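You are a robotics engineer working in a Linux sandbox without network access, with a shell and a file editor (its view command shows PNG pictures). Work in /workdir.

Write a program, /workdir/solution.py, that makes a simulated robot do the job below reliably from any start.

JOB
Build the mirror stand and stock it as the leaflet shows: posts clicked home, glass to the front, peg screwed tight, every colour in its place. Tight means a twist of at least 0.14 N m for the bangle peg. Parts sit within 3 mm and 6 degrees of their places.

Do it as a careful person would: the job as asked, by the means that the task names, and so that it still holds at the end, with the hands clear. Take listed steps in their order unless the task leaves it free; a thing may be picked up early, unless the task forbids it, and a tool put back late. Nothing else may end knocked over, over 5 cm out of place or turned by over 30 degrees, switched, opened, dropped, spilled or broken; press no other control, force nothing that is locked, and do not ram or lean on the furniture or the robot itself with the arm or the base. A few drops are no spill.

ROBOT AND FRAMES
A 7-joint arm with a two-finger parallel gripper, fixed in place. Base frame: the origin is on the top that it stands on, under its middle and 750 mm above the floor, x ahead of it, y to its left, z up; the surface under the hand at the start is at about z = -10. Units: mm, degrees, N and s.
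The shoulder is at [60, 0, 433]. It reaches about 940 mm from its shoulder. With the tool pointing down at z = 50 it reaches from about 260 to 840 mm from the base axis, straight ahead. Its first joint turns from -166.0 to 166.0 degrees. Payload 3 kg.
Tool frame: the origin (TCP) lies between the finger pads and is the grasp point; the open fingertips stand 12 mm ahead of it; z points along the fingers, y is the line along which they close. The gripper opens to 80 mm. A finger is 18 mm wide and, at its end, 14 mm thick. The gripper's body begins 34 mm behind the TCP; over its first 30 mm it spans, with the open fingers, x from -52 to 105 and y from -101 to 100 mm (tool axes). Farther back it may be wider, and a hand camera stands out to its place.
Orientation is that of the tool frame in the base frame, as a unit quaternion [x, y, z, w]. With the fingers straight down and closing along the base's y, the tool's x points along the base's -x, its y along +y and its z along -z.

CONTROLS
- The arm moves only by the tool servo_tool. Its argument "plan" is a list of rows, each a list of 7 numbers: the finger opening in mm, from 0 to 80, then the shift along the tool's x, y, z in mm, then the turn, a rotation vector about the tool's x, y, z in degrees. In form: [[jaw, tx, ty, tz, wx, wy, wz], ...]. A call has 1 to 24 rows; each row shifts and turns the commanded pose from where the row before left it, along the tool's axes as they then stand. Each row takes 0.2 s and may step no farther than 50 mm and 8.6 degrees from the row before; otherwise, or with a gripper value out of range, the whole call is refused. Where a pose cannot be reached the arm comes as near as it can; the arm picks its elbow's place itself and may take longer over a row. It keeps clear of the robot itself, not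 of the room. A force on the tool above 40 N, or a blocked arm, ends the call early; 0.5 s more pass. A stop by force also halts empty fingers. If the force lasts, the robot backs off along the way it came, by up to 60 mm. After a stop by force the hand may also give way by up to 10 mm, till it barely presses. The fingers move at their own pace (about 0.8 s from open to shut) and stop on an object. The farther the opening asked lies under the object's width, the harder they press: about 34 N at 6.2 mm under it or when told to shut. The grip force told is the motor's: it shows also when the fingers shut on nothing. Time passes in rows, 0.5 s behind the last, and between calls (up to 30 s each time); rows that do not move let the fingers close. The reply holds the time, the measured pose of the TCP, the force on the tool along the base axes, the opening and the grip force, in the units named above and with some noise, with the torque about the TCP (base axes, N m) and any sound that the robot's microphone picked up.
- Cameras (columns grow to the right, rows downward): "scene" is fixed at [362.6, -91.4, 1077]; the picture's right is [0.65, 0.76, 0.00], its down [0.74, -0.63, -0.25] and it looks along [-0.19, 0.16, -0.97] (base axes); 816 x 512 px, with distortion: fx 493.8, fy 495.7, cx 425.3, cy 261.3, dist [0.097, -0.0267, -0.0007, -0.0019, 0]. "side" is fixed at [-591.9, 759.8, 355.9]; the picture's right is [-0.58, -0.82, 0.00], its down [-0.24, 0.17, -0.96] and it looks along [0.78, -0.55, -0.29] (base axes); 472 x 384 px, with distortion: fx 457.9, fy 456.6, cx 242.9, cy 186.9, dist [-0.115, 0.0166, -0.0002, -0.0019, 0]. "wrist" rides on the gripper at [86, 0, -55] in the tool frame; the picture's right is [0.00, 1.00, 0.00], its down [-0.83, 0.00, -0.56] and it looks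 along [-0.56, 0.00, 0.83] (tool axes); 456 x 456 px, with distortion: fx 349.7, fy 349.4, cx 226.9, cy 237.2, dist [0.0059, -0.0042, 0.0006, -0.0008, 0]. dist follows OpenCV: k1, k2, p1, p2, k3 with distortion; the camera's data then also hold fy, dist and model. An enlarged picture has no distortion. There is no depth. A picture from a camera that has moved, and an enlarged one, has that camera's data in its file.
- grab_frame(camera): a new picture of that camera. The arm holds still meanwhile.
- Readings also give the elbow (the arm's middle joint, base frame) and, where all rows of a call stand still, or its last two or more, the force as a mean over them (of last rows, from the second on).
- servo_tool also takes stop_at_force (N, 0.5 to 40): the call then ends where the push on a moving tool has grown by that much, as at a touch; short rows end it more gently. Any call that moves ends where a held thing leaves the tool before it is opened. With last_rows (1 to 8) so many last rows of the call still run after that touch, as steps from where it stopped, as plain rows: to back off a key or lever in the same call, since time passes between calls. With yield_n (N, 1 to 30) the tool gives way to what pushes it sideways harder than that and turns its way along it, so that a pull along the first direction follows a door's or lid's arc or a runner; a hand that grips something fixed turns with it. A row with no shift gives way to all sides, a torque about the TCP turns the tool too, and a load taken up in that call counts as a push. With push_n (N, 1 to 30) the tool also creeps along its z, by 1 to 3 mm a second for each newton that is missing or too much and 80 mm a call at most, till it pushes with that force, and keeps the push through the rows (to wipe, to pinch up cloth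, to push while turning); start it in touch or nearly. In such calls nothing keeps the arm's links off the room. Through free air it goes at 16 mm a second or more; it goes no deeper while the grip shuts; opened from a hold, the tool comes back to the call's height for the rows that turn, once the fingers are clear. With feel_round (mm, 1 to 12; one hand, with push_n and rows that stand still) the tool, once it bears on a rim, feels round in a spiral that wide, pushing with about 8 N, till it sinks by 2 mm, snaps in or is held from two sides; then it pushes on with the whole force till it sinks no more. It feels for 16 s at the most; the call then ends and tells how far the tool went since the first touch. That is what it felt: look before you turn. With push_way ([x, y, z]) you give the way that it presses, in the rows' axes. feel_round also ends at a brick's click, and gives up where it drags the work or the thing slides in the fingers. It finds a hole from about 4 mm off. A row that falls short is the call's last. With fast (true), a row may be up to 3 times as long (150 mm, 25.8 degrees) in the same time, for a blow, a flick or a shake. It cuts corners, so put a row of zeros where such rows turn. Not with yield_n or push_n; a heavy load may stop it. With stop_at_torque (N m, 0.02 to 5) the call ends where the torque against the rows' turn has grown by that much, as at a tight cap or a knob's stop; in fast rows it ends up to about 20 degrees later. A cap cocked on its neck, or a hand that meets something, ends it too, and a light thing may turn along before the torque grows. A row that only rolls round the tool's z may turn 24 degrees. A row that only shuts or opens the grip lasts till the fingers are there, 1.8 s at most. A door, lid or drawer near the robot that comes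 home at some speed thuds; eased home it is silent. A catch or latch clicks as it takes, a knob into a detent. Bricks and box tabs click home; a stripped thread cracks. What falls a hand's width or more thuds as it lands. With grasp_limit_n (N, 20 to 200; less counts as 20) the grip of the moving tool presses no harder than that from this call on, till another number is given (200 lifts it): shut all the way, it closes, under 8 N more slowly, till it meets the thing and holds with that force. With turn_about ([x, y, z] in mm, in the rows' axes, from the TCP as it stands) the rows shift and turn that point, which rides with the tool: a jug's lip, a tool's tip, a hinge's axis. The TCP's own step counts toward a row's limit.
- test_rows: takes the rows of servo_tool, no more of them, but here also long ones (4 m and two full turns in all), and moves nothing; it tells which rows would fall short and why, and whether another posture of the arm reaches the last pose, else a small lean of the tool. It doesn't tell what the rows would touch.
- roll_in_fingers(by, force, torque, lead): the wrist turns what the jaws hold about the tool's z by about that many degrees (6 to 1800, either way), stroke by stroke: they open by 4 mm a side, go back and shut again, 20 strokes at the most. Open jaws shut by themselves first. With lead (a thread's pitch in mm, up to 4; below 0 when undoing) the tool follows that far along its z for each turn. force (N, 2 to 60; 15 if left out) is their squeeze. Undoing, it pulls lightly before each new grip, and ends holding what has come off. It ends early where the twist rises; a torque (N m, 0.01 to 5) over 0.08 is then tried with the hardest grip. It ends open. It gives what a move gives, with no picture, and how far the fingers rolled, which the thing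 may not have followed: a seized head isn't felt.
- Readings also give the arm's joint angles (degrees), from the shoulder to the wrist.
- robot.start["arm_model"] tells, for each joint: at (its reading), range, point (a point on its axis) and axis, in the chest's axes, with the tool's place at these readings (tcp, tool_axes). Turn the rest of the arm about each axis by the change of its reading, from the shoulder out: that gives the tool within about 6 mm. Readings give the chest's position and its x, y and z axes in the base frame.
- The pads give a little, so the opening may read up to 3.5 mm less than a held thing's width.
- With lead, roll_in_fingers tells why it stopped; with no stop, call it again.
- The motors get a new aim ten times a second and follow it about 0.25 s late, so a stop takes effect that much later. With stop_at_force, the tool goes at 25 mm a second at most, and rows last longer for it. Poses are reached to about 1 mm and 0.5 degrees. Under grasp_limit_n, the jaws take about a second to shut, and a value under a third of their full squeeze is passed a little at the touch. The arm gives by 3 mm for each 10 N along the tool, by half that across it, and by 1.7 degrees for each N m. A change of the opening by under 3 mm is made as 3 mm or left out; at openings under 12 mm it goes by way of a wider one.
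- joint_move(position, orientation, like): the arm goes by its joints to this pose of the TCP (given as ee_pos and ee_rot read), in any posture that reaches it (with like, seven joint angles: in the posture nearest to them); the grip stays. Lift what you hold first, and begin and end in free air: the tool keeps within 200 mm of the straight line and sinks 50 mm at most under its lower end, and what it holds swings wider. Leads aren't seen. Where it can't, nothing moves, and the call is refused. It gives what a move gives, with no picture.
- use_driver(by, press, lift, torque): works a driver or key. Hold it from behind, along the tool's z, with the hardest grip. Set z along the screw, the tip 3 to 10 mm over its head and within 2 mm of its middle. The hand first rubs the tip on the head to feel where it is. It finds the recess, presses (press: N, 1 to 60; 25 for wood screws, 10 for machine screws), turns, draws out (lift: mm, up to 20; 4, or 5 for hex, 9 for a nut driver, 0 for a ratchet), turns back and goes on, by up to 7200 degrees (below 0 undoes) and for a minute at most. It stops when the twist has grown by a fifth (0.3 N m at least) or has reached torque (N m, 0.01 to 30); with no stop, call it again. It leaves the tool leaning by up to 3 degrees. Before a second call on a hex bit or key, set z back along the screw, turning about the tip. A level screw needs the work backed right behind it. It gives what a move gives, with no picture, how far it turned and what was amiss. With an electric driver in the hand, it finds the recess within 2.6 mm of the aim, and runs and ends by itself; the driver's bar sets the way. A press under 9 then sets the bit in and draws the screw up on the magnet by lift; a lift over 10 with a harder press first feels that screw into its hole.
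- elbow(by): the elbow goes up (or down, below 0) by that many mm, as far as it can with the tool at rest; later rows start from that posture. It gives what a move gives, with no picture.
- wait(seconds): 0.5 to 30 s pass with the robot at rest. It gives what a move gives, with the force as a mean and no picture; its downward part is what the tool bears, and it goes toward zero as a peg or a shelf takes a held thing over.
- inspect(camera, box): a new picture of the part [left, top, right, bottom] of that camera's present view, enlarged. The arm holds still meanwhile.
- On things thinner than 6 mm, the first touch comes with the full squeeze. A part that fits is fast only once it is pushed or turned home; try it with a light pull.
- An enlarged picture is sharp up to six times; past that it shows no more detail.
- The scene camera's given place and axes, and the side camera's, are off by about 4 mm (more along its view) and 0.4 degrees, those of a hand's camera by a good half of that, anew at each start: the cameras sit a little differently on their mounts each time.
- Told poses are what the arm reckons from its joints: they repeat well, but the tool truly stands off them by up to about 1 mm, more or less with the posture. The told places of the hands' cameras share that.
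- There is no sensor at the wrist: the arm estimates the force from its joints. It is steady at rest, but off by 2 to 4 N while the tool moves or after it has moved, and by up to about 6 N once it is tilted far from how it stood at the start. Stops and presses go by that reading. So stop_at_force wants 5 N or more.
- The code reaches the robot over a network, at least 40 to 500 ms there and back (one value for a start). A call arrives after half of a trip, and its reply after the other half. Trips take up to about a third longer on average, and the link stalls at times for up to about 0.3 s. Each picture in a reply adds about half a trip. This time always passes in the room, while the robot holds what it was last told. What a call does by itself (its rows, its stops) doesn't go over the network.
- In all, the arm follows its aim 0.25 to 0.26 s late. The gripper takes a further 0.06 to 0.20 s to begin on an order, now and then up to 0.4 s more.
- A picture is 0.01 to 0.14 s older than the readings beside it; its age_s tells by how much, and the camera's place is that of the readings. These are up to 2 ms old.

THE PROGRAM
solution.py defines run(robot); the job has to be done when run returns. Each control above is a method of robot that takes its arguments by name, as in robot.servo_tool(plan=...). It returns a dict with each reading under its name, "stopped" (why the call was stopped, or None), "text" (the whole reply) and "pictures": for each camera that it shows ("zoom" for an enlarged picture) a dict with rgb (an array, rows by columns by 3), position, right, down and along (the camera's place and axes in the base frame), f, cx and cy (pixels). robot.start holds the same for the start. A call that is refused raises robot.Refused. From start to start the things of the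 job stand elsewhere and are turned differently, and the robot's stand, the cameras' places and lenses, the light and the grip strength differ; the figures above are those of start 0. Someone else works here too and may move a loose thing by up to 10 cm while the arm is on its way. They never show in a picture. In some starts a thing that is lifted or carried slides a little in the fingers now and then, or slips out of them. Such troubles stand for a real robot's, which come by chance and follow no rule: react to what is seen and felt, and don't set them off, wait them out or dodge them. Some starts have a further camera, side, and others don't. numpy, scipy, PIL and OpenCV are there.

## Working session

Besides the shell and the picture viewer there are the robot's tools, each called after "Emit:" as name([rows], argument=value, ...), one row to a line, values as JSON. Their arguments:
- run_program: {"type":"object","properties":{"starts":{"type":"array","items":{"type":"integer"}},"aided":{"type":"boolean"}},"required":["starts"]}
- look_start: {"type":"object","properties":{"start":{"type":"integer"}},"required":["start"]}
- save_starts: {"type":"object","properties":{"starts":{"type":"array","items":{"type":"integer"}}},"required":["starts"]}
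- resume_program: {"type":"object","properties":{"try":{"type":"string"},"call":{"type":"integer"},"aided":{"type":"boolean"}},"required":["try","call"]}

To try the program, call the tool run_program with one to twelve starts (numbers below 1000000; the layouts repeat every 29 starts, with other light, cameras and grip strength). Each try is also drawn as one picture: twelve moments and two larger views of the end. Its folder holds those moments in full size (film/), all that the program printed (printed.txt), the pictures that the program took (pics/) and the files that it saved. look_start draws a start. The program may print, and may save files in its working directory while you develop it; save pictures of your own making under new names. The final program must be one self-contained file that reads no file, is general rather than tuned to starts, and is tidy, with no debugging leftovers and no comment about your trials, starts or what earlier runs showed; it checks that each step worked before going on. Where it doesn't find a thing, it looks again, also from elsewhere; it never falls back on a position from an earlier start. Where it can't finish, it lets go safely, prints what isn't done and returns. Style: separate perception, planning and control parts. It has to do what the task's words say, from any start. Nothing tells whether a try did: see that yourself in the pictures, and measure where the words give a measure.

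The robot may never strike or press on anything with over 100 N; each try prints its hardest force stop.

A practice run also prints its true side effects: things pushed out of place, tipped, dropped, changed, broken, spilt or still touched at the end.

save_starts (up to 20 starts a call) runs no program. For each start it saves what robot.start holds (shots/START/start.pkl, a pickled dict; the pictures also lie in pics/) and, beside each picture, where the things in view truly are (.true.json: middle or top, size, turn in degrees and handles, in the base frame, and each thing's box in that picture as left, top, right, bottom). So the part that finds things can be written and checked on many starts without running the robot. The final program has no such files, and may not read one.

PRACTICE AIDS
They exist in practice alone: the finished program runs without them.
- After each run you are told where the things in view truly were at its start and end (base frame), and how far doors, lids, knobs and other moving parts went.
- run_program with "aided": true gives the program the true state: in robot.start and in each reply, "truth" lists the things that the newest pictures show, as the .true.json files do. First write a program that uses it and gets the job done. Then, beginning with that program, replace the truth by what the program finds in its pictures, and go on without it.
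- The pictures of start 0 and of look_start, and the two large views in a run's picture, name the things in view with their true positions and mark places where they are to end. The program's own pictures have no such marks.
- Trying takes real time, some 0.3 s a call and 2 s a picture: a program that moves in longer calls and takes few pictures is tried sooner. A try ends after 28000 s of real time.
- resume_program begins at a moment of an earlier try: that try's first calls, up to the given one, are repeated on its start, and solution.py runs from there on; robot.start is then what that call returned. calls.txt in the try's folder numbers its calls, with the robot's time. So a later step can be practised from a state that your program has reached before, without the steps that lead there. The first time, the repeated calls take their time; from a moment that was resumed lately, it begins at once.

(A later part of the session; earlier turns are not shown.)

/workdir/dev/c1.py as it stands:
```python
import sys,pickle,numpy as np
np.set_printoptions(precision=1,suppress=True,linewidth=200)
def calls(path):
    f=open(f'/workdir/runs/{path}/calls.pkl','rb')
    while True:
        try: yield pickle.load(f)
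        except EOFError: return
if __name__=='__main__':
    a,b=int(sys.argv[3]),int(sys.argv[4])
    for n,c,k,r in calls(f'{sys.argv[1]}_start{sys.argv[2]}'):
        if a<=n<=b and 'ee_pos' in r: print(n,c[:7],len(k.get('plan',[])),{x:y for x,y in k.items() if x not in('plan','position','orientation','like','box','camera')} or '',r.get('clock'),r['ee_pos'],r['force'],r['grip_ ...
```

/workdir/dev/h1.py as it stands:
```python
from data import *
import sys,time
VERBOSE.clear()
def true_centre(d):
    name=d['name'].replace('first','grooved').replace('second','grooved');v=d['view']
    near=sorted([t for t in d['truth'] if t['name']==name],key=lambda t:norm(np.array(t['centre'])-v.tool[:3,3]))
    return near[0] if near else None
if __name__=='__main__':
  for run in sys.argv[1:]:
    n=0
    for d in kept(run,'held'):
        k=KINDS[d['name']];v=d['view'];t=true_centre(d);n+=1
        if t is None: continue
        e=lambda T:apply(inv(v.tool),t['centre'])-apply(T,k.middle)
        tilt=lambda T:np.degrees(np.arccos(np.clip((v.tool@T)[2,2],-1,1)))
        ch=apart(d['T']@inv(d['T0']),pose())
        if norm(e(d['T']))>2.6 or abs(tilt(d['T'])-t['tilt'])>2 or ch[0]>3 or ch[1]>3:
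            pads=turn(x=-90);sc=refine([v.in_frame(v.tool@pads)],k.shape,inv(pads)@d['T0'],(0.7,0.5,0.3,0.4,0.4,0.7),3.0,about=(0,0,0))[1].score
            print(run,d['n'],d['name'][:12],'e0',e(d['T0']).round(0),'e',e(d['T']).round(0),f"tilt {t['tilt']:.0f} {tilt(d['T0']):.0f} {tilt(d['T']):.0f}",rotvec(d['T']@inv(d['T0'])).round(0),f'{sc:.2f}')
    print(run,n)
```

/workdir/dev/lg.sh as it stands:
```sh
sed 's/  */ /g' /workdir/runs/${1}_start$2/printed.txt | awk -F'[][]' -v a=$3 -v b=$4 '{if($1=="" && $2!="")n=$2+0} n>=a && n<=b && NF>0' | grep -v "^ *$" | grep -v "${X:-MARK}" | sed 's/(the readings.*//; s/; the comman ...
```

```bash
cd /workdir/dev; cat parts/62_eyes.py parts/60_control.py
```

```text
class Scout:
    """Moves the arm about in free air and keeps the world up to date with what the cameras show."""

    def __init__(self, arm, world):
        self.arm, self.world = arm, world
        self.load = Boxes()  # what the hand holds, in the tool's frame
        self.target = None  # where the tool was last sent

    def travel(self, q, onward=()):
        """Brings the tool to where a posture has it, with the arm so that it can go on to the further poses."""
        arm, world = self.arm, self.world
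        hand = PALM + finger_boxes(max(arm.jaw, arm.width))
        ends = [arm_frames(q)[0, 7], *onward]
        self.target, planned = ends[-1], solve_joints(ends[-1][None], q)[0]
        for attempt in range(6):
            path = plan_path(world, arm.joints, q, hand, self.load)
            if path is None:
                keep('nopath', world=world, a=arm.joints, b=q, hand=hand, load=self.load)
                raise Setback("there is no free way for the arm")
            tools = [*arm_frames(path[::2])[:, 7], *ends]
            if attempt:
                if all((arm.swing if roomy else arm.follow)(leg) for leg, roomy in legs(world, path, hand + self.load)):
                    break
                log('off the path', arm.joints)
            elif comes_through(world, arm.joints, tools, planned) and arm.reaches(tools):
                if arm.follow(path) and comes_through(world, arm.joints, ends, planned):
                    return
        log('by joints', q, arm.joints)
        if apart(arm.told, ends[0])[0] > 8 or (onward and not arm.reaches(onward)):
            raise Setback("the arm does not reach there")

    def look_round(self, points, distance, count, margin, slant=25.0, ignore=()):
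        """Pictures of some points from several sides."""
        views = []
        for _ in range(count):
            q = plan_view(self.world, self.arm.joints, points, distance, [v.T for v in views], slant, self.load, ignore)
            if q is not None:
                self.travel(q)
                if self.arm.jaw < 80 and not len(self.load.T):
                    self.arm.set_jaw(80)
                views.append(self.arm.look(points, margin))
                views[-1].blinds += self.load.at(views[-1].tool)
        if not views:
            raise Setback("there is no place to look from")
        return views

    def withdraw(self):
        """Takes the hand up and clear of everything."""
        return self.world.board is None or bool(self.look_over(self.world.board[:3, 3], 1))

    def find_layout(self):
        """Finds the board and the trays roughly, with the arm held high at one heading after another."""
        arm, world = self.arm, self.world
        arm.move(raised(arm.tool, max(0.0, 400 - arm.tool[2, 3])))
        table = TableMap()
        side = np.sign(arm.tool[1, 3]) or 1
        for heading in (85, 30, -30, -85, 0):
            arm.take_posture(np.array([side * heading, -20, 0, 120, 0, 102, 0.0]))
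            for camera in ("scene", "wrist"):
                table.add(arm.overview(camera))
            poses, shown = table.layout()
            log('layout', shown)
            if shown > 0.7:
                break
        if shown < 0.4:
            raise Setback("the board and the trays are not to be seen")
        world.board, world.parts_tray, world.stock_tray = poses
        world.room = world.board.copy()

    def measure_board(self):
        """Finds the board exactly, and calibrates the arm and its camera on it."""
        arm, world = self.arm, self.world
        points = apply(world.board, [(x, y, 0) for x in (-170, 0, 170) for y in (-75, 0, 75)])
        for distance in (300, 360):
            views = self.look_round(points, distance, 6, 25)
            fingers = [arm.look(apply(arm.tool, [(0, side * 45, 2)]), 24) for side in (-1, 1)]
            for view in fingers:
                view.blinds = Boxes()
            keep('calibration', views=views, fingers=fingers, board=world.board)
            calibration, world.board = calibrate(views, fingers, world.board)
            if calibration is not None:
                break
        else:
            raise Setback("the board does not show clearly")
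        arm.calibration, arm.cast = calibration, np.median([view.white[1:] for view in views], 0)
        for view in views:
            calibration.place(view)
        log('board', world.board[:3, 3], yaw_of(world.board))
        world.room = world.board.copy()
        for tray in (world.parts_tray, world.stock_tray):
            tray[2, 3] = world.table + TRAY_FLOOR
        return views

    def look_over(self, centre, count=3):
        """Wide pictures of the table round a point."""
        points = disc_grid(160, 110) + (*centre[:2], self.world.table + 36)
        return self.look_round(points, 400, count, 150, 20)

    def measure_tray(self, rough, shape):
        views = []
        for _ in range(2):
            views += self.look_over(rough[:3, 3])
            score, tray = locate_tray(views, shape, rough)
            log('tray', score)
            if score > LIKELY:
                return tray, views
        raise Setback("a tray does not show clearly")

    def measure_leaflet(self, views):
        """Finds the leaflet; as long as it is not found, all the room where it may stand is avoided."""
        world = self.world
        points = apply(world.board @ LEAFLET_PLACE, [(x, -40, z) for x in (0, 125, 250) for z in (40, 120)])
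        for _ in range(2):
            views += self.look_round(points, 400, 1, 200, 45)
            score, leaflet = locate_leaflet(views, world)
            log('leaflet', score)
            if score > SURE:
                world.leaflet = leaflet
                return

    def survey(self):
        """Finds the board, the leaflet, the trays and the parts that show plainly."""
        world = self.world
        self.find_layout()
        views = self.measure_board()
        self.measure_leaflet(views)
        world.stock_tray, stock_views = self.measure_tray(world.stock_tray, STOCK_TRAY)
        world.parts_tray, parts_views = self.measure_tray(world.parts_tray, PARTS_TRAY)
        views += stock_views + parts_views
        keep('survey', views=views, world=world)
        for part in world.parts.values():
            part.last_place = (world.parts_tray if part.kind in (POST, MIRROR, RAIL, PEG) else world.stock_tray)[:3, 3]
            self.spot(part, views, part.last_place, SURE)
        return True

    def spot(self, part, views, centre, least, radius=330):
        """Takes a part's pose from the views if it shows well enough; gives the best sighting anyway."""
        score, T = locate(views, self.world, part, centre, radius)
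        log('spot', part.name, score, None if T is None else np.array([apply(T, part.kind.middle), T[:3, 2]]).ravel())
        if score > least:
            part.T = T
        return score, T

    def review(self, views):
        """Brings the trays and the loose parts that some views show up to date."""
        world = self.world
        for tray, shape in ((world.parts_tray, PARTS_TRAY), (world.stock_tray, STOCK_TRAY)):
            tray[:] = relocate_tray(views, shape, tray)
        for part in world.parts.values():
            if part.T is not None and not part.placed:
                part.last_place, part.T = part.middle, relocate(views, world, part)

    def find_lost(self):
        """Searches for every part whose place is not known: round where it was last, then all over the table."""
        world = self.world
        stops = apply(world.board, [(0, 0, 0), (330, 60, 0), (500, -150, 0), (0, -220, 0), (-500, -150, 0), (-330, 60, 0)])
        while lost := [part for part in world.parts.values() if part.T is None]:
            part = lost[0]
            centres = [part.last_place] + sorted(stops, key=lambda stop: norm(stop - part.last_place))
            for least, centre in itertools.product((SURE, LIKELY), centres):
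                views = self.look_over(centre)
                keep('search', views=views, world=world, name=part.name)
                self.review(views)
                score, T = self.spot(part, views, centre, SURE)
                if part.T is None and score > 0.3:
                    views += self.look_round(part.kind.shape.boxes.at(T).corners(), 260, 2, 45)
                    self.spot(part, views, apply(T, part.kind.middle), least, 100)
                for other in lost[1:]:
                    if other.T is None:
                        self.spot(other, views, centre, SURE)
                if part.T is not None:
                    break
            else:
                raise DeadEnd(f"the {part.name} is not to be found")

    def track_board(self, part):
        """Brings the board's pose up to date by a look at a part's seat, from elsewhere if it does not show."""
        world, boxes = self.world, part.kind.shape.boxes
        points = apply(world.seat(part).T, boxes.corners() * (1, 1, 0))
        view = self.arm.look(points, 70)
        blinds = world.loose_on_board() + (Boxes() if part.T is None else boxes.at(part.T))
        board, score = fit_board([view], world, (blinds + self.load.at(view.tool)).grown(1.0), points.mean(0))
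        log('board', score, board[:3, 3] - world.board[:3, 3], yaw_of(inv(world.board) @ board))
        keep('seat', view=view, T=board, T0=world.board, blinds=blinds, shape=world.assembly())
        if score > 0.45:
            world.move_board(board)
        else:
            self.find_board()

    def find_board(self):
        """Brings the board's pose up to date by wide views, even if it has slid far."""
        world = self.world
        views = self.look_round(BOARD.boxes.at(world.board).corners(), 340, 3, 110)
        board, score = fit_board(views, world, world.loose_on_board().grown(1.0), world.board[:3, 3], 120, 36)
        log('board again', score, board[:3, 3] - world.board[:3, 3], yaw_of(inv(world.board) @ board))
        if score > 0.4:
            world.move_board(board)

    def check(self, part, seat=None):
        """Takes a part's pose from a close look, from elsewhere if it is hidden here; tells whether it is there."""
        shape, blinds = part.kind.shape, self.world.obstacles(part).grown(-0.5)
        corners = shape.boxes.at(part.T).corners()
        if shape.hidden(part.T, (self.arm.tool @ CAMERA)[:3, 3], blinds) < 0.75:
            view = self.arm.look(corners)
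        else:
            log('hidden', part.name)
            view = self.look_round(corners, 220, 1, 8, ignore=[part])[0]
        T = fit_closely(view, part, blinds, seat)
        if T is None:
            part.missed_at.append(part.middle)
            part.lose()
        part.T = T
        return T is not None

    def inspect_work(self):
        """Looks at the board from several sides; a part that is not in its place any more counts as lost."""
        world = self.world
        placed = [part for part in world.parts.values() if part.placed]
        views = self.look_round(np.array([part.middle for part in placed]), 340, 3, 70, 35, placed)
        board, score = fit_board(views, world, world.loose_on_board().grown(1.0), world.board[:3, 3])
        if score > 0.4:
            world.move_board(board)
        keep('final', views=views, world=world)
        for part in placed:
            if part.kind not in (POST, PEG, RACK, HOLDER) and relocate(views, world, part, 0.3) is None:
                part.lose()
        return True


# ======================================================================= control


class Setback(Exception):
    """A step did not work out; the job may try it again."""


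class Moved(Setback):
    """A thing is not where the plan has it."""


class DeadEnd(Exception):
    """The job cannot go on."""


class Arm:
    """The robot's controls in terms of poses, with its latest readings."""

    def __init__(self, robot):
        self.robot, self.reading = robot, robot.start
        self.lenses = robot.start["pictures"]
        self.jaw = 80.0
        self.calibration, self.cast = Calibration(), None
        self.sounds = ""
        self.aim = self.told  # the commanded pose, from which the rows go on

    def call(self, control, **arguments):
        try:
            reply = getattr(self.robot, control)(**arguments)
        except self.robot.Refused as refusal:
            raise Setback(f"{control} was refused: {refusal}") from refusal
        if "ee_pos" in reply:
            self.reading = reply
        self.sounds += str(reply.get("heard", ""))
        return reply

    @property
    def told(self):
        T = pose(*self.reading["ee_pos"])
        T[:3, :3] = Rotation.from_quat(self.reading["ee_rot"]).as_matrix()
        return T

    @property
    def tool(self):
        return self.calibration.correction(self.joints) @ self.told

    @property
    def joints(self):
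        return np.array(self.reading["joint angles"], float)

    @property
    def width(self):
        return self.reading["grip_width"]

    @property
    def force(self):
        return np.array(self.reading.get("mean force", self.reading["force"]), float)

    def rows(self, poses):
        steps = [inv(a) @ b for a, b in zip(poses, poses[1:])]
        return [[float(v) for v in (self.jaw, *S[:3, 3], *rotvec(S))] for S in steps]

    def reaches(self, poses):
        """Whether the tool can be led through the poses from the present posture."""
        some = np.array(poses)[np.linspace(0, len(poses) - 1, min(len(poses), 24)).astype(int)]
        some = inv(self.calibration.correction(self.joints)) @ some
        try:
            reply = self.call("test_rows", plan=self.rows([self.aim, *some]))
        except Setback:
            return False
        return "row" not in str(reply.get("would fall short", ""))

    def move(self, *poses, step=40.0, **options):
        """Moves the tool in straight lines; tells whether something stopped it or it fell far short."""
        points = [self.aim]
        for goal in inv(self.calibration.correction(self.joints)) @ np.array(poses):
            n = 1 + int(max(np.divide(apart(points[-1], goal), (step, 8.0))))
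            points += [blend(points[-1], goal, k / n) for k in range(1, n + 1)]
        for k in range(0, len(points) - 1, 24):
            part = points[k:k + 25]
            stopped = self.call("servo_tool", plan=self.rows(part), **options)["stopped"]
            self.aim = part[-1]
            if stopped:
                passed = [blend(a, b, t) for a, b in zip(part, part[1:]) for t in np.linspace(0, 1, 200 // len(part))]
                self.aim = min(passed, key=lambda T: np.hypot(*apart(T, self.told)))
            astray = max(np.divide(apart(self.aim, self.told), (5.0, 1.5)))
            if "measured" in str(stopped) or astray > 1:
                log('offset', self.told[:3, 3] - self.aim[:3, 3], rotvec(inv(self.aim) @ self.told))
                self.aim = self.told
            self.aim = shifted(self.aim, (self.told - self.aim)[:3, 3] / 2)  # half of a miss is taken to be lasting
            if stopped or astray > 3:
                return True
        return False

    def nudge(self, by, **options):
        return self.move(shifted(self.calibration.correction(self.joints) @ self.aim, by), **options)

    def set_jaw(self, opening, **options):
        self.jaw = float(opening)
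        self.call("servo_tool", plan=[[self.jaw, 0, 0, 0, 0, 0, 0]] * 3, **options)

    def take_posture(self, q):
        """Goes to a posture by the joints; tells whether the robot agreed to."""
        T = arm_frames(q)[0, 7]
        try:
            reply = self.call("joint_move", position=T[:3, 3].tolist(),
                              orientation=Rotation.from_matrix(T[:3, :3]).as_quat().tolist(), like=q.tolist())
        except Setback:
            return False
        self.aim = self.told
        if reply["stopped"]:
            raise Setback("the arm was stopped on its way")
        return True

    def swing(self, path):
        """Goes along a straight joint path by the joints, in halves where the robot refuses; tells whether it got there."""
        if abs(self.joints - path[0])[3:].max() > 20:  # the arm has picked another posture for itself
            return False
        if self.take_posture(path[-1]):
            return True
        if len(path) < 3:
            return self.follow(path)
        return self.swing(path[:len(path) // 2 + 1]) and self.swing(path[len(path) // 2:])

    def follow(self, path):
        """Leads the tool along a joint path, slowly if it holds something; tells whether it got there."""
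        tools = arm_frames(path + self.calibration.bias)[:, 7]
        marks, step = [0], 44 if self.jaw else 20
        for k in range(1, len(path) - 1):
            if max(np.divide(apart(tools[marks[-1]], tools[k + 1]), (step, 8))) > 1:
                marks.append(k)
        short = self.move(*tools[marks[1:] + [-1]], step=step + 4.0)
        if self.reading["stopped"]:
            raise Setback("the arm was stopped on its way")
        return not short

    def look(self, points, margin=8.0):
        """An enlarged wrist picture of some points and a margin round them."""
        lens = self.lenses["wrist"]
        size = lens["rgb"].shape[0]
        p = apply(inv(self.tool @ self.calibration.camera), points)
        depth = np.maximum(p[:, 2:], 20)
        uv, pad = (lens["cx"], lens["cy"]) + lens["f"] * p[:, :2] / depth, lens["f"] * margin / depth
        low, high = np.clip((uv - pad).min(0), 0, size), np.clip((uv + pad).max(0), 0, size)
        side = int(np.clip((high - low).max(), size / 5, size))
        left, top = (int(v) for v in np.clip((low + high - side) / 2, 0, size - side))
        reply = self.call("inspect", camera="wrist", box=[left, top, left + side, top + side])
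        view = View(reply["pictures"]["zoom"], self.joints, self.cast)
        self.calibration.place(view)
        view.blinds = finger_boxes(self.width).grown(0.5).at(view.tool) + STAND + TRUNK
        return view

    def overview(self, camera):
        """A camera's whole view."""
        height, width = self.lenses[camera]["rgb"].shape[:2]
        return View(self.call("inspect", camera=camera, box=[0, 0, width, height])["pictures"]["zoom"])
```

```bash
cd /workdir/dev; python3 c1.py 049 205 970 1015 j | cut -c1-200
```

```text
970 servo_t 2  1901.2 [452.9, -223.9, 32.9] [1.7, -1.1, -1.5] 30.1 [-32.3  41.1   4.  139.3  11.7  -5.  -33.4]  
972 servo_t 24  1908.8 [367.7, -53.8, 267.4] [2.8, -2.3, -0.3] 30.1 [ -70.1  -22.1   46.7  162.9   59.4   63.7 -148.6]  
973 servo_t 24  1914.5 [337.9, 101.0, 250.1] [3.3, 0.0, -1.0] 30.1 [ -24.4   48.7   49.7  117.9  -20.4  120.5 -155.4]  
974 servo_t 6  1916.6 [345.5, 120.7, 177.9] [2.9, 0.1, -0.3] 30.1 [ -11.6   62.3   43.9  108.4  -30.6  124.6 -156.2]  
977 servo_t 22  1924.7 [396.2, -130.1, 246.1] [1.8, -0.8, -1.7] 30.1 [ -75.   -19.8   63.3  163.7   37.    26.7 -186.2]  
980 servo_t 12  1930.1 [222.1, -248.6, 298.5] [1.7, -0.7, -1.7] 30.1 [ -98.2  -39.5   44.2  167.4   41.    55.7 -149.6]  
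983 servo_t 14  1936.5 [306.3, -53.0, 260.4] [4.1, -0.7, -1.6] 30.1 [-81.1 -62.8  74.3 164.4  59.5  85.4 -23.1]  
986 joint_m 0  1946.1 [317.9, -45.4, 255.0] [3.1, -1.1, -2.0] 30.1 [-71.6 -60.4  74.  167.1  60.7  74.4 -33.4]  
987 joint_m 0  1947.5 [339.5, -38.1, 250.4] [1.4, -1.2, -1.8] 30.1 [-66.6 -54.9  74.3 167.9  62.4  63.1 -44.2]  
988 joint_m 0  1949.2 [347.7, -22.0, 245.9] [1.0, -1.6, -1.0] 30.1 [-53.9 -44.4  67.9 172.9  67.1  45.6 -66.1]  
989 joint_m 0  1951.0 [373.5, -8.6, 256.6] [1.8, -1.2, -0.9] 30.1 [-43.9 -32.   52.9 171.8  66.6  35.7 -90.7]  
990 joint_m 0  1953.2 [377.8, 15.8, 245.6] [2.0, -1.6, -0.7] 30.1 [ -36.6  -19.6   36.   168.5   66.6   41.2 -131.5]  
991 joint_m 0  1955.0 [317.2, 38.2, 233.0] [3.3, -1.5, -1.1] 30.1 [ -28.    -7.9   17.1  163.8   42.1   62.  -160.2]  
992 joint_m 0  1956.4 [301.2, 45.3, 233.5] [3.1, -1.0, -1.2] 30.1 [ -27.1   -1.8   17.4  158.8   32.    70.1 -165.2]  
993 joint_m 0  1958.0 [302.3, 61.0, 260.1] [4.1, -0.9, -2.2] 30.1 [ -22.5    7.    21.1  146.3   17.2   86.9 -168.6]  
994 joint_m 0  1959.4 [303.5, 71.0, 262.2] [3.0, -1.0, -2.0] 30.1 [ -11.1   13.7   16.9  139.4    9.8   94.5 -171.1]  
995 joint_m 0  1960.9 [312.8, 82.4, 270.5] [3.7, -0.3, -1.3] 30.1 [  -2.    19.6   15.7  131.9    2.4  103.4 -173.4]  
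996 joint_m 0  1962.5 [345.5, 109.2, 244.1] [2.8, -0.3, -1.3] 30.1 [  14.4   33.9   10.8  117.8   -8.5  112.8 -178.1]  
997 joint_m 0  1963.8 [345.9, 110.5, 220.0] [4.8, 0.9, 0.0] 30.1 [  14.9   37.6   11.1  116.5   -9.9  111.1 -177.9]  
998 joint_m 0  1965.1 [344.5, 119.7, 199.2] [2.8, 0.1, -0.9] 30.1 [  22.9   43.2    9.3  113.5  -16.1  113.5 -180.3]  
999 joint_m 0  1966.2 [344.3, 120.0, 190.0] [2.7, 1.1, -0.7] 30.1 [  22.8   44.6    9.2  112.8  -16.2  112.8 -180. ]  
1000 servo_t 1  1967.4 [345.5, 118.9, 178.7] [2.9, 0.3, -0.4] 30.1 [  22.7   46.5    9.1  111.7  -16.4  112.4 -180. ]  
1004 servo_t 23  1975.8 [396.2, -129.5, 245.9] [2.1, -0.1, -0.5] 30.1 [ -14.4  -11.    -7.7  165.6   -7.1   21.8 -155.9]  
1007 servo_t 24  1984.1 [308.6, -54.6, 261.2] [3.7, -1.4, -1.1] 30.1 [-35.  -25.1  22.3 168.8  18.6  54.2   5.5]  
1008 servo_t 1  1985.3 [306.4, -52.8, 261.5] [2.9, -0.8, -1.2] 30.1 [-35.2 -25.5  22.  169.2  20.4  54.7   8.3]  
1011 servo_t 11  1990.4 [372.1, 7.1, 245.4] [1.3, -1.5, -0.6] 30.1 [-38.5 -25.1  49.5 170.3  44.7  32.1  88.8]  
1015 servo_t 24  2004.5 [408.6, 68.7, 395.3] [2.0, -1.5, -0.3] 30.1 [  2.3 -46.5  10.2 173.7  57.5  27.8 -72.6]  
```

```bash
cd /workdir/dev; cat parts/30_view.py
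```

```text
# ==================================================================== perception


def log_colour(rgb):
    """Log brightness, log of red over green and log of green over blue."""
    log = np.log(rgb + 4.0)
    return np.stack([log.mean(-1), log[..., 0] - log[..., 1], log[..., 1] - log[..., 2]], -1)


class View:
    """An enlarged (hence undistorted) picture and the pose of its camera."""

    def __init__(self, picture, joints=None, cast=None):
        axes = np.column_stack([picture[k] for k in ("right", "down", "along")])
        u, _, vt = np.linalg.svd(axes)
        self.told = np.eye(4)
        self.told[:3, :3], self.told[:3, 3] = u @ vt, picture["position"]
        self.T, self.joints, self.tool = self.told, joints, None
        self.f, self.centre = picture["f"], np.array([picture["cx"], picture["cy"]])
        self.rgb = np.asarray(picture["rgb"])
        self.size = np.array(self.rgb.shape[1::-1])
        self.log = np.log(self.blurred(0.9) + 12)
        self.blinds = Boxes()  # the robot's own parts in this picture
        self.cast = cast  # the hue that white has in this camera's wider pictures
        self._edge_maps, self._likenesses = {}, {}

    @property
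    def eye(self):
        return self.T[:3, 3]

    def blurred(self, sigma):
        return cv2.GaussianBlur(self.rgb.astype(np.float32), (0, 0), sigma)

    def in_frame(self, frame):
        """The same picture, with places reckoned in another frame."""
        view = copy.copy(self)
        view.T, view.blinds = inv(frame) @ self.T, self.blinds.at(inv(frame))
        return view

    def pixels(self, in_camera):
        return self.centre + self.f * in_camera[..., :2] / np.maximum(in_camera[..., 2:], 1.0)

    def project(self, points):
        return self.pixels(apply(inv(self.T), points))

    def inside(self, uv, margin=2.0):
        return ((uv >= margin) & (uv <= self.size - 1 - margin)).all(-1)

    def sees(self, points, blinds=Boxes()):
        return self.inside(self.project(points)) & ~(blinds + self.blinds).hide(points, self.eye)

    def edge_map(self, radius):
        """For eight directions, how clear an edge lies within a radius of each pixel, from 0 to 255."""
        radius = int(round(radius))
        if radius not in self._edge_maps:
            gx, gy = (cv2.Sobel(self.log, -1, *order) / 8 for order in ((1, 0), (0, 1)))
            xx, yy, xy = (gx * gx).sum(2), (gy * gy).sum(2), (gx * gy).sum(2)
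            direction, clear = np.arctan2(2 * xy, xx - yy) / 2, (xx + yy) / (xx + yy + 0.04 ** 2)
            disc = cv2.getStructuringElement(cv2.MORPH_ELLIPSE, (2 * radius + 1,) * 2)
            maps = [cv2.dilate(clear * np.cos(direction - k * np.pi / 8) ** 8, disc) for k in range(8)]
            self._edge_maps[radius] = np.uint8([255 * cv2.GaussianBlur(m, (0, 0), 0.3 + radius / 2) for m in maps])
        return self._edge_maps[radius]

    def colour(self):
        return log_colour(self.blurred(1.0))

    def white(self):
        """The log colour of the table, which is the commonest among bright and nearly grey pixels."""
        colour = self.colour[::4, ::4].reshape(-1, 3)
        colour = colour[colour[:, 0] > np.percentile(colour[:, 0], 40)]
        white = np.array([np.nan, *((0, 0) if self.cast is None else self.cast)])
        for radius in (0.25, 0.12, 0.08) if self.cast is None else (0.07, 0.05):
            near = norm(colour[:, 1:] - white[1:]) < radius
            if near.mean() > 0.1:
                white = np.median(colour[near], 0)
        return white

    def without_shading(self):
        """The same picture with edges only where the hue changes."""
        view = copy.copy(self)
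        view.log, view._edge_maps = np.ascontiguousarray(self.colour[..., 1:]), {}
        return view

    def likeness(self, name):
        """How much each pixel looks like a colour; glass is whatever does not look like the mirror's back."""
        if name == "glass":
            return 1 - self.likeness("cream")
        if name not in self._likenesses:
            a, b, width, darkest, lightest = COLOURS[name]
            colour, along = self.colour - self.white, np.subtract(b, a)
            light, off = colour[..., 0], colour[..., 1:] - a
            off -= np.clip(off @ along / (along @ along), 0, 1)[..., None] * along
            lit = ramp(light, darkest - 0.3, darkest) * ramp(light, lightest + 0.3, lightest)
            if len(self._likenesses) > 3:
                self._likenesses.clear()
            self._likenesses[name] = (np.nan_to_num(lit, nan=1.0) / (1 + (norm(off) / (1.4 * width)) ** 6)).astype(np.float32)
        return self._likenesses[name]

    def on_level(self, uv, z):
        """Where the rays of some pixels meet a level plane."""
        xy = (np.asarray(uv, float) - self.centre) / self.f
        ray = np.concatenate([xy, np.ones_like(xy[..., :1])], -1) @ self.T[:3, :3].T
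        return self.eye + ray * (z - self.eye[2]) / np.minimum(ray[..., 2:], -1e-3)


def sample(image, uv):
    """Bilinear samples of an image at an array of pixel places."""
    flat = uv.reshape(-1, 2).astype(np.float32)
    width = 1024
    grid = np.pad(flat, ((0, -len(flat) % width), (0, 0))).reshape(-1, width, 2)
    values = cv2.remap(image, grid, None, cv2.INTER_LINEAR, borderMode=cv2.BORDER_REPLICATE)
    return values.reshape(grid.shape[0] * width, -1)[:len(flat)].reshape(uv.shape[:-1] + image.shape[2:])


class Trace:
    """The picture edges that lie near a shape's visible edges in one view."""

    STEPS = 41
    CLEAR = 0.03  # step in log brightness per pixel that makes a clear edge

    def __init__(self, view, shape, in_camera, reach, blinds):
        self.view = view
        rows = shape.visible(inv(in_camera)[:3, 3])
        p = apply(in_camera, rows[:, :3])
        keep = view.inside(view.pixels(p)) & (p[:, 2] > 20)
        keep[keep] = ~(blinds + view.blinds).hide(apply(view.T, p[keep]), view.eye)
        rows, p = rows[keep], p[keep]
        self.points, self.uv = rows[:, :3], view.pixels(p)
        thirds = 2.99 * (self.points - shape.edges.points.min(0)) / np.ptp(shape.edges.points, axis=0).max()
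        self.groups = np.array([abs(rows[:, 3:6]).argmax(1), thirds[:, np.ptp(shape.edges.points, axis=0).argmax()]], int)
        self.scale = view.f / p[:, 2]
        tangent = view.pixels(p + rows[:, 3:6] @ in_camera[:3, :3].T) - self.uv
        self.length = np.minimum(norm(tangent) / self.scale, 1)
        tangent = unit(tangent)
        self.normal = tangent[:, ::-1] * (1, -1)
        self.weight = self.length / np.sqrt(1 + (tangent @ tangent.T) ** 8 @ self.length / 6)  # rare directions count more
        self.offset = self.strength = np.zeros((0, 1))
        if len(p):
            self._find_edges(tangent, np.maximum(reach * self.scale, 4.0))

    def _find_edges(self, tangent, reach):
        offset = reach[:, None] * np.linspace(-1, 1, self.STEPS)
        spacing = offset[:, 1:2] - offset[:, :1]
        half = np.maximum(0.7, spacing / 2)[..., None] * self.normal[:, None]
        line = self.uv[:, None] + offset[..., None] * self.normal[:, None]
        line = line + np.array([-1.5, 0, 1.5])[:, None, None, None] * tangent[:, None]
        step = norm((sample(self.view.log, line + half) - sample(self.view.log, line - half)).mean(0)) / 1.4
        left, mid, right = step[:, :-2], step[:, 1:-1], step[:, 2:]
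        peak = (mid >= left) & (mid > right)
        shift = np.clip(0.5 * (right - left) / np.maximum(2 * mid - left - right, 1e-9), -0.5, 0.5)
        self.offset = offset[:, 1:-1] + shift * spacing
        self.strength = np.where(peak, mid, 0)

    def moved(self, in_camera):
        """How far each sample moves across its edge, in pixels, for another pose."""
        return ((self.view.pixels(apply(in_camera, self.points)) - self.uv) * self.normal).sum(1)

    def match(self, moved, tolerance):
        """For each sample the way to its likeliest edge, in pixels, and the trust in that edge."""
        way = self.offset - moved[:, None]
        near = np.exp(-0.5 * (way / np.maximum(tolerance * self.scale, 1.0)[:, None]) ** 2)
        best = np.arange(len(way)), (np.minimum(self.strength, 8 * self.CLEAR) ** 0.7 * near).argmax(1)
        strength = self.strength[best]
        return way[best], near[best] * strength ** 2 / (strength ** 2 + self.CLEAR ** 2)


class Fit:
    """Adjusts the numbers x till the shapes' edges lie on the pictures' edges.

    scene(x) lists (view, shape, the shape's pose in that camera); spread is how
    far each number is expected to lie from zero, reach how far off an edge may be.
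    """

    def __init__(self, scene, spread, reach=4.0, blinds=Boxes(), finest=0.4):
        spread = np.asarray(spread, float)
        self.x = np.zeros(len(spread))
        tolerance = reach / 2
        while True:
            self.traces = [Trace(*item, 2.5 * tolerance, blinds) for item in scene(self.x)]
            self._settle(scene, spread, tolerance)
            if tolerance <= finest:
                break
            tolerance = max(finest, tolerance * 0.6)
        trust = [t.match(m, finest)[1] for t, m in zip(self.traces, self._moved(scene, self.x))]
        self.trust, self.weight = np.concatenate(trust), np.concatenate([t.weight for t in self.traces])
        self.evidence = self.trust @ self.weight
        self.score = self.evidence / (self.weight.sum() + 1)

    @property
    def strict_score(self):
        """A score that also wants edges in each direction and along the shape's whole length."""
        members = np.hstack([t.groups for t in self.traces])[:, None] == np.arange(3)[:, None]
        weakest = ((members @ (self.trust * self.weight) + 0.7) / (members @ self.weight + 1)).min(1)
        return np.mean([self.score, *np.minimum(weakest, self.score)])

    def _moved(self, scene, x):
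        return [t.moved(item[2]) for t, item in zip(self.traces, scene(x))]

    def _settle(self, scene, spread, tolerance):
        scale = np.concatenate([t.scale for t in self.traces])
        length = np.concatenate([t.length for t in self.traces])
        noise = np.hypot(1.0, scale * tolerance)
        h = 0.01
        J = np.column_stack([np.concatenate(self._moved(scene, self.x + d)) / h for d in np.eye(len(spread)) * h])
        for _ in range(4):
            matches = [t.match(m, tolerance) for t, m in zip(self.traces, self._moved(scene, self.x))]
            way, trust = (np.concatenate(part) for part in zip(*matches))
            JW = J.T * (trust * length / noise ** 2)
            self.covariance = np.linalg.inv(JW @ J + np.diag(spread ** -2.0))
            self.x = self.x + self.covariance @ (JW @ way - self.x / spread ** 2)


def refine(views, shape, T, spread, reach=3.0, blinds=Boxes(), finest=0.4, about=None):
    """The pose near T at which a shape fits the views, and that fit.

    spread gives the expected error along the base axes and about them, at a point or the shape's middle.
    """
    middle = pose(*(apply(T, shape.edges.points.mean(0)) if about is None else about))
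    local, cameras = inv(middle) @ T, [inv(view.T) @ middle for view in views]

    def scene(x):
        moved = twist(x) @ local
        return [(view, shape, camera @ moved) for view, camera in zip(views, cameras)]

    fit = Fit(scene, np.maximum(spread, 1e-3), reach, blinds, finest)
    return middle @ twist(fit.x) @ local, fit


def disc_grid(radius, step):
    line = np.arange(-(radius // step), radius // step + 1) * step
    grid = np.array([(x, y, 0.0) for x in line for y in line])
    return grid[norm(grid) <= radius]


def colour_scores(views, shape, own, T, shifts=np.zeros((1, 3)), blinds=Boxes(), spots=None):
    """For each shift of a pose, the share of a shape's spots that show their colours."""
    spots = shape.spots if spots is None else spots
    total, count = np.zeros(len(shifts)), np.zeros(len(shifts))
    for view in views if len(spots) else ():
        eye = apply(inv(T), view.eye)
        fronts = spots + (eye - spots) * shape.boxes.front(spots, eye)[:, None]
        names, fronts = shape.colours_at(fronts, own), apply(T, fronts)
        uv = view.pixels(apply(inv(view.T), fronts) + (shifts @ view.T[:3, :3])[:, None])
        shown = view.inside(uv) & ~(blinds + view.blinds).hide(fronts, view.eye)
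        for name in set(names):
            total += (sample(view.likeness(name), uv[:, names == name]) * shown[:, names == name]).sum(1)
        count += shown.sum(1)
    return total / (count + 0.15 * len(spots)) if len(spots) else np.full(len(shifts), 0.8)


def edge_scores(views, shape, T, shifts, step, blinds=Boxes(), most=90):
    """For each shift of a pose, how well a shape's edges show to within half a step."""
    total, weight = np.zeros(len(shifts)), np.zeros(len(shifts))
    for view in views:
        rows = shape.visible(apply(inv(T), view.eye))
        rows = rows[np.linspace(0, len(rows) - 1, min(most, len(rows))).astype(int)]
        points = apply(T, rows[:, :3])
        shown = ~(blinds + view.blinds).hide(points, view.eye)
        if not shown.any():
            continue
        scale = view.f / norm(points.mean(0) - view.eye)
        along = view.project(points + rows[:, 3:6] @ T[:3, :3].T) - view.project(points)
        direction = np.rint(np.arctan2(along[:, 1], along[:, 0]) * 8 / np.pi + 4).astype(int) % 8
        length = norm(along) / max(norm(along).sum(), 1e-6)
        uv = view.pixels(apply(inv(view.T), points) + (shifts @ view.T[:3, :3])[:, None])
        counts = view.inside(uv) * shown * length
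        u, v = np.moveaxis(np.clip(uv + 0.5, 0, view.size - 1).astype(int), 2, 0)
        total += (view.edge_map(min(0.5 * step * scale, 20))[direction, v, u] * counts).sum(1) / 255
        weight += counts.sum(1)
    return total / (weight + 0.15)


def sweep(views, shape, poses, shifts, step, blinds=Boxes(), most=90):
    """Each of the poses shifted to where a shape's edges show best, the best of them first."""
    scores = np.array([edge_scores(views, shape, T, shifts, step, blinds, most) for T in poses])
    return [shifted(poses[k], shifts[scores[k].argmax()]) for k in np.argsort(-scores.max(1), kind="stable")]


def spun(T, angles, about=(0, 0, 0)):
    """The pose turned about the upright through one of its points, by each angle."""
    pivot = pose(*apply(T, about))
    return [pivot @ pose(yaw=a) @ inv(pivot) @ T for a in angles]


def level_reach(shape, T):
    """How far a shape reaches sideways from its heart."""
    return norm((shape.edges.points - shape.heart) @ T[:2, :3].T).max()


def best_fit(views, shape, guesses, spread, reach, blinds=Boxes(), finest=0.4):
    """The best score and pose that any of the guesses can be refined to."""
    fits = [refine(views, shape, T, spread, reach, blinds, finest) for T in guesses]
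    return max(((fit.score, T) for T, fit in fits), key=first)


class Calibration:
    """How the wrist camera sits on its mount, and by how much the joints are off their readings."""

    SPREAD = np.array([2.5] * 3 + [0.3] * 3 + [0.12] * 7)

    def __init__(self, x=np.zeros(13)):
        self.camera, self.bias = CAMERA @ twist(x[:6]), x[6:]

    def correction(self, joints):
        told, true = arm_frames([joints, joints + self.bias])[:, 7]
        return true @ inv(told)

    def place(self, view):
        view.tool = self.correction(view.joints) @ view.told @ inv(CAMERA)
        view.T = view.tool @ self.camera


def calibrate(board_views, finger_views, rough):
    """The calibration and the board's pose that explain views of the board and of the open fingers."""
    boards, fingers = [], []
    guesses = [raised(T, dz) for T in spun(rough, np.arange(-4.5, 5, 1.5)) for dz in (-12, -6, 0, 6, 12)]
    for view in board_views:
        near = sweep([view], BOARD, guesses, disc_grid(36, 4), 4)
        score, T = best_fit([view], BOARD, near[:3], (4, 4, 4, 1, 1, 2), 7, finest=0.3)
        log('board view', score)
        if score > 0.6:
            boards.append((view, view.project(apply(T, BOARD.edges.points[::20]))))
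    for view in finger_views:
        view = view.in_frame(view.T)
        near = sweep([view], FINGER_MARKS, [raised(inv(CAMERA), dz) for dz in range(-8, 9, 2)], disc_grid(9, 0.5), 0.5)
        score, T = best_fit([view], FINGER_MARKS, near[:3], (1, 1, 2, 0.3, 0.3, 0.3), 1, finest=0.15)
        log('finger view', score)
        if score > 0.55:
            fingers.append((view, view.project(apply(T, FINGER_MARKS.edges.points[::8]))))
    if len(boards) < 4 or len(fingers) < 2:
        return None, rough

    def misses(x):
        trial, board, off = Calibration(x[:13]), rough @ pose(*x[13:]), [x[:13] / Calibration.SPREAD]
        for view, uv in boards:
            trial.place(view)
            off.append((view.project(apply(board, BOARD.edges.points[::20])) - uv)[view.inside(uv)].ravel() / 1.5)
        for view, uv in fingers:
            marks = apply(inv(trial.camera), FINGER_MARKS.edges.points[::8])
            off.append((view.pixels(marks) - uv)[view.inside(uv)].ravel() / 4)
        return np.concatenate(off)

    x = optimize.least_squares(misses, np.zeros(17)).x
    log('calibration', x, np.sqrt((misses(x) ** 2).mean()))
    return Calibration(x[:13]), rough @ pose(*x[13:])


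def fit_in_hand(view, kind, held):
    """A held part's pose in the tool's frame and how well it shows there.

    Its weight may have drawn it down between the pads or swung it round; only if neither fits
    is it taken to have been pushed aside, or to have cocked.
    """
    pads = turn(x=-90)  # the frame in which the pads are level
    views, shape = [view.in_frame(view.tool @ pads)], kind.shape
    T = inv(pads) @ held
    sags = np.outer(np.arange(0, 26, 2.5), unit((view.tool @ pads)[2, :3] * (-1, -1, 0)))

    def swung(most, step, shifts, cock=0):
        turns = itertools.product(np.arange(-cock, cock + 1, step), np.arange(-most, most + 1, step))
        return sweep(views, shape, [turn(x=a) @ pose(yaw=b) @ T for a, b in turns], shifts, step)[:3]

    def guesses():
        firm, loose = (0.7, 0.6, 0.3, 0.4, 0.4, 0.7), (2, 2, 0.3, 0.4, 0.4, 2)
        yield 0.0, firm, [T]
        yield 0.03, firm, shifted([T] * (len(sags) - 1), sags[1:])
        yield 0.05, (0.7, 0.6, 0.3, 0.4, 0.4, 2), swung(24, 2, sags)
        if score < 0.6:
            yield 0.1, loose, swung(24, 1.5, disc_grid(15, 1.5)) + swung(60, 3, disc_grid(39, 3))
        if score < 0.6 and kind.round:
            yield 0.1, (2, 2, 0.3, 2, 0.4, 2), swung(8, 2, disc_grid(6, 2), 20)

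    best, score, evidence = T, 0.0, 0.0
    for doubt, spread, poses in guesses():
        for guess in poses:
            found, fit = refine(views, shape, guess, spread, 3.0, about=(0, 0, 0))
            if fit.score - doubt > score and fit.evidence > evidence:
                best, score, evidence = found, fit.score - doubt, evidence or 0.7 * fit.evidence
    return pads @ best, score


def fit_closely(view, part, blinds, seat=None):
    """A part's pose in a close view, or None if it does not show.

    A part that stands free may be off sideways, and one in a seat may sit too high.
    """
    shape = part.kind.shape
    if seat is None:
        yaws = np.arange(-5, 6) * 70 / max(level_reach(shape, part.T), 28)
        guesses = sweep([view], shape, spun(part.T, yaws, shape.heart), disc_grid(6, 1.2), 1.2, blinds)[:4]
        spread = (1.5, 1.5, 0.3, 0.2, 0.2, 2)
    else:
        guesses = [raised(part.T, dz) for dz in np.arange(3, min(seat.entry, 30) + 1, 3)]
        spread = (0.4, 0.4, 1.5, 1, 1, 1.5)
    fits = [refine([view], shape, T, spread, 3.0, blinds, 0.35, part.T[:3, 3]) for T in [part.T] + guesses]
    T, fit = max(fits, key=lambda item: item[1].score - apart(item[0], part.T)[0] / 100)
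    colour = colour_scores([view], shape, part.colour, T, blinds=blinds)[0]
    log('check', part.name, fit.score, colour, T[:3, 3] - part.T[:3, 3], rotvec(T @ inv(part.T)))
    keep('check', view=view, name=part.name, T=T, T0=part.T, blinds=blinds)
    return T if fit.score > (0.52 if seat is None else 0.64) - 0.1 * ramp(colour, 0.1, 0.5) else None


def fit_board(views, world, blinds, about, radius=15.0, angle=3.0):
    """The board's pose and how well it shows there; it is light and may have slid on the table."""
    shape = world.assembly()
    best, fit = refine(views, shape, world.board, (0.8, 0.8, 0, 0, 0, 0.2), 2.5, blinds, about=about)
    score, step = fit.score, 2 + radius / 30
    guesses = spun(world.board, np.arange(-angle, angle + 0.1, step / 2.5))
    for guess in sweep(views, shape, guesses, disc_grid(radius, step), step, blinds, 200)[:3]:
        slid_to, fit = refine(views, shape, guess, (3, 3, 0, 0, 0, 1), 1.5 * step, blinds, about=about)
        if fit.score > score + 0.06:
            best, score = slid_to, fit.score - 0.05
    return best, score
```

```bash
cd /workdir/dev; cat h4.py h8.py h3.py; cat vis.py | head -60; bash lg.sh 049 205 780 860 | cut -c1-200 | head -60
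```

```text
from vis import *
import glob,pickle
out=[]
for p in sorted(glob.glob('/workdir/runs/04[5-9]_*/kept.pkl')+glob.glob('/workdir/runs/05*_*/kept.pkl')):
    f=open(p,'rb');run=p.split('/')[3];prev=None
    while True:
        try: d=pickle.load(f)
        except EOFError: break
        if d['tag']=='mark': prev=None
        if d['tag']=='held':
            d['run']=run.replace('_start','.');d['first']=prev is None;prev=1;out.append(d)
pickle.dump(out,open('/tmp/held2.pkl','wb'));print(len(out))
from h1 import *
R=[d for d in pickle.load(open('/tmp/held2.pkl','rb')) if d['name'].endswith('brush')]
for d in R:
    d=unplain(d);v=d['view'];k=KINDS[d['name']];t=true_centre(d)
    if t is None or not d['first']: continue
    T,sc=fit_in_hand(v,k,d['T0'])
    e=lambda T:apply(inv(v.tool),t['centre'])-apply(T,k.middle)
    tilt=lambda T:np.degrees(np.arccos(np.clip((v.tool@T)[2,2],-1,1)))
    if norm(e(T))>1.8 or abs(tilt(T)-t['tilt'])>1.5 or norm(e(d['T']))>2 or abs(tilt(d['T'])-t['tilt'])>2 or sc<.5:
        print(d['run'],d['n'],d['name'][:9],'old',e(d['T']).round().astype(int),'new',e(T).round().astype(int),f"tilt {t['tilt']:.0f} {tilt(d['T']):.0f} {tilt(T):.0f}",rotvec(T@inv(d['T0'])).round().astype(int),f'{sc:.2f}',inv(d['T0'])[2,3].round())
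print(len(R))
from h1 import *
R=[d for d in pickle.load(open('/tmp/held.pkl','rb')) if d['first']][int(sys.argv[1])::2]
t0=time.time();low=[]
for d in R:
    d=unplain(d);v=d['view'];k=KINDS[d['name']];t=true_centre(d)
    if t is None or t['tilt']>170: continue
    T,sc=fit_in_hand(v,k,d['T0'])
    e=lambda T:apply(inv(v.tool),t['centre'])-apply(T,k.middle)
    tilt=lambda T:np.degrees(np.arccos(np.clip((v.tool@T)[2,2],-1,1)))
    if norm(e(T))>2.3 or abs(tilt(T)-t['tilt'])>1.8 or norm(e(d['T0']))>3 or abs(tilt(d['T0'])-t['tilt'])>2:
        print(d['run'],d['n'],d['name'][:9],'e0',e(d['T0']).round().astype(int),'e',e(T).round().astype(int),f"tilt {t['tilt']:.0f} {tilt(d['T0']):.0f} {tilt(T):.0f}",rotvec(T@inv(d['T0'])).round().astype(int),f'{sc:.2f}')
print((time.time()-t0)/len(R))
from sol import *
from mont import mont
import pickle,json,glob
def load_pic(path):
    d=json.load(open(path[:-4]+'.json'));d['rgb']=cv2.imread(path)[...,::-1];return d
def draw(view,items,s=1,trust=None):
    im=cv2.resize(np.ascontiguousarray(view.rgb[...,::-1]).astype(np.uint8),None,fx=s,fy=s,interpolation=cv2.INTER_CUBIC)
    for shape,T in items:
        rows=shape.visible(apply(inv(T),view.eye))
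        for u,v in (view.project(apply(T,rows[:,:3]))+.5)*s-.5:
            if abs(u)<5000 and abs(v)<5000: cv2.circle(im,(int(u*16),int(v*16)),12,(0,255,0),-1,cv2.LINE_AA,4)
    return im
def ortho(view,T,x0,x1,y0,y1,res,grid=10):
    xs=np.arange(x0,x1,res);ys=np.arange(y1,y0,-res);X,Y=np.meshgrid(xs,ys)
    im=sample(view.rgb,view.project(apply(T,np.dstack([X,Y,0*X]))))[...,::-1]
    im=np.ascontiguousarray(255*(im/255)**.75).astype(np.uint8)
    if grid:
      o=im.copy()
      for g in np.arange(np.ceil(x0/grid)*grid,x1,grid):
        u=int(round((g-x0)/res));cv2.line(o,(u,0),(u,9999),(0,255,0),1)
      for g in np.arange(np.ceil(y0/grid)*grid,y1,grid):
        u=int(round((y1-g)/res));cv2.line(o,(0,u),(9999,u),(0,255,0),1)
      im=cv2.addWeighted(im,.75,o,.25,0)
      for g in np.arange(np.ceil(x0/grid)*grid,x1,grid): cv2.putText(im,'%g'%g,(int((g-x0)/res)+1,10),0,.33,(0,255,255))
      for g in np.arange(np.ceil(y0/grid)*grid,y1,grid): cv2.putText(im,'%g'%g,(0,int((y1-g)/res)-1),0,.33,(0,255,255))
    return im
def revive(d,mount=None):
    v=View.__new__(View);v.__dict__.update(d);v.blinds=Boxes();v._edge_maps={}
    if mount is not None: v.T=v.told@mount
    return v
def unplain(o):
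    if isinstance(o,list): return [unplain(x) for x in o]
    if not isinstance(o,dict): return o
    if '_b' in o: return Boxes(o['T'],o['half'])
    if '_s' in o: return Shape(Edges(np.pad(o['rows'],((0,0),(0,14-o['rows'].shape[1])))),unplain(o['boxes']))
    if '_v' in o:
        t=o['told'];v=View(dict(right=t[:3,0],down=t[:3,1],along=t[:3,2],position=t[:3,3],f=o['f'],cx=o['centre'][0],cy=o['centre'][1],rgb=cv2.imdecode(o['png'],1)))
        v.T=o['T'];v.tool=o.get('tool');v.joints=o.get('joints');v.blinds=unplain(o['blinds']);return v
    if '_w' in o:
        W=World();W.__dict__.update(o['f'])
        for k,v in o['p'].items(): W.parts[k].__dict__.update(v)
        return W
    return {k:unplain(v) for k,v in o.items()}
def rdir(run):
    r,_,s=str(run).partition('.')
    return glob.glob(f'/workdir/runs/{int(r):03d}_start{s or "*"}')[0]
def kept(run,*tags):
    f=open(rdir(run)+'/kept.pkl','rb')
    while True:
        try: d=pickle.load(f)
        except EOFError: return
        if d['tag'] in tags: yield unplain(d)
def calls(run):
    f=open(rdir(run)+'/calls.pkl','rb')
    while True:
        try: yield pickle.load(f)
        except EOFError: return
[787] tray shift False 0.0
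[787] tray shift 0 0.78
[787] relocate white blusher brush 0.62 0.23 1.57
[787] spot black powder brush 0.67 [ 411. -218.3 5.88 0.99 -0.12 0.09]
[787] == black powder brush 4.02 1.85 lean 90.0 [ -6. 0. 111.] h 0.0 [-42.18 45.8 1.98 130.82 -59.51 -1.65 25.69] [ 36.98 52.03 6.98 115.6 -34.14 103.5 -182.42]
[791] check black powder brush 0.66 0.77 [ 0.04 -0.08 -0.15] [0.01 0.11 0.43]
[797] at grasp False [ 0.73 -0.43 -0.3 ] [ 0.14 -0.12 -0.23]
[798] grip 30.4 30 32.7 [ 2.03 -2.06 0.91]
[799] carry True 0
[801] TRUE SLIDE black powder brush [ 0.82 2.73 -0.11]
[804] board 0.79 [-0.96 2.84 0. ] 0.16
[805] held 0.54 [0.86 0.06 0.5 ] [-0.01 -0.22 0.26]
[808] above [-0.11 0.31 44.55] [-0.27 -0.18 -0.04] [ 2.9 -0.8 -0.1]
[809] sink True [ 0.27 1.13 41.65] [ 2.6 -0.5 1.6]
[810] sink True [ 0.47 1.33 41.65] [ 2.6 -0.1 1.4]
[813] above [ 0.29 -1.18 44.25] [-0.25 -0.07 0.07] [ 2.4 -0.5 0.7]
[814] sink True [ 0.27 -0.27 41.35] [2.6 0.4 2.4]
[815] sink True [ 0.07 -0.17 41.35] [ 2.7 -0.3 2.1]
[818] above [-0.43 1.04 44.05] [0.05 0.07 0.12] [ 3.2 -0.6 1.2]
[819] sink True [ 0.47 1.14 41.55] [ 2.3 -0.3 1.8]
[820] sink True [ 0.77 1.44 41.65] [ 2.7 -0.1 2.4]
[823] above [ 0.54 -1.27 43.85] [-0.32 -0.11 0.01] [2.1 0.1 0.7]
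[824] sink True [ 1.07 -0.47 41.75] [1.6 0.2 2.5]
[825] sink True [ 1.27 -0.17 41.75] [ 2. -0.4 3. ]
[828] above [-1.66 1.13 44.45] [-0.3 -0. 0.12] [ 2. -1.2 0.2]
[829] sink True [-0.84 2.04 41.75] [ 2.5 -1.5 2.1]
[830] sink True [-0.63 2.43 41.75] [ 2.1 -1. 2. ]
[833] above [ 1.49 0.52 43.75] [-0.3 -0. 0.12] [ 2.3 -1.1 0. ]
[834] sink True [ 1.57 1.43 41.75] [ 3.3 -1. 1. ]
[835] sink True [ 1.67 1.63 41.75] [ 3.7 -0.8 0.6]
[838] above [-1.71 -0.18 43.45] [-0.25 -0.07 0.07] [ 2.7 -1.7 0.2]
[839] sink True [-1.33 0.64 41.65] [ 2.1 -1.3 1.8]
[840] sink True [-1.23 0.94 41.65] [ 2.5 -1.4 2.3]
[841] carry True 0
[844] board 0.83 [ 0.12 0.04 -0. ] 0.05
[845] held 0.52 [ 0.19 0.03 -0.09] [ 0. -0.07 0.33]
[848] above [-0.04 -0.16 43.86] [-0.28 0.14 0.01] [ 3.3 -0.1 0.1]
[849] sink True [ 0.52 0.78 41.46] [ 3.1 -0.3 1.6]
[850] sink True [ 0.72 0.98 41.46] [ 2.3 -1. 1.4]
[853] above [-0.67 -2.32 44.26] [-0.19 -0.1 0.12] [ 2.3 -0.6 0.9]
[854] sink True [-0.87 -1.82 41.46] [ 1.9 -0.1 2. ]
[855] sink True [-0.77 -1.72 41.46] [ 1.9 -1. 2.1]
[858] above [ 0.65 2.47 43.86] [-0.26 0.25 0.13] [ 1.7 -0.7 -0.2]
[859] sink True [ 1.72 3.38 41.76] [ 2. -0.6 1.3]
[860] sink True [ 1.52 3.58 41.76] [ 2. -1. 1.9]
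```

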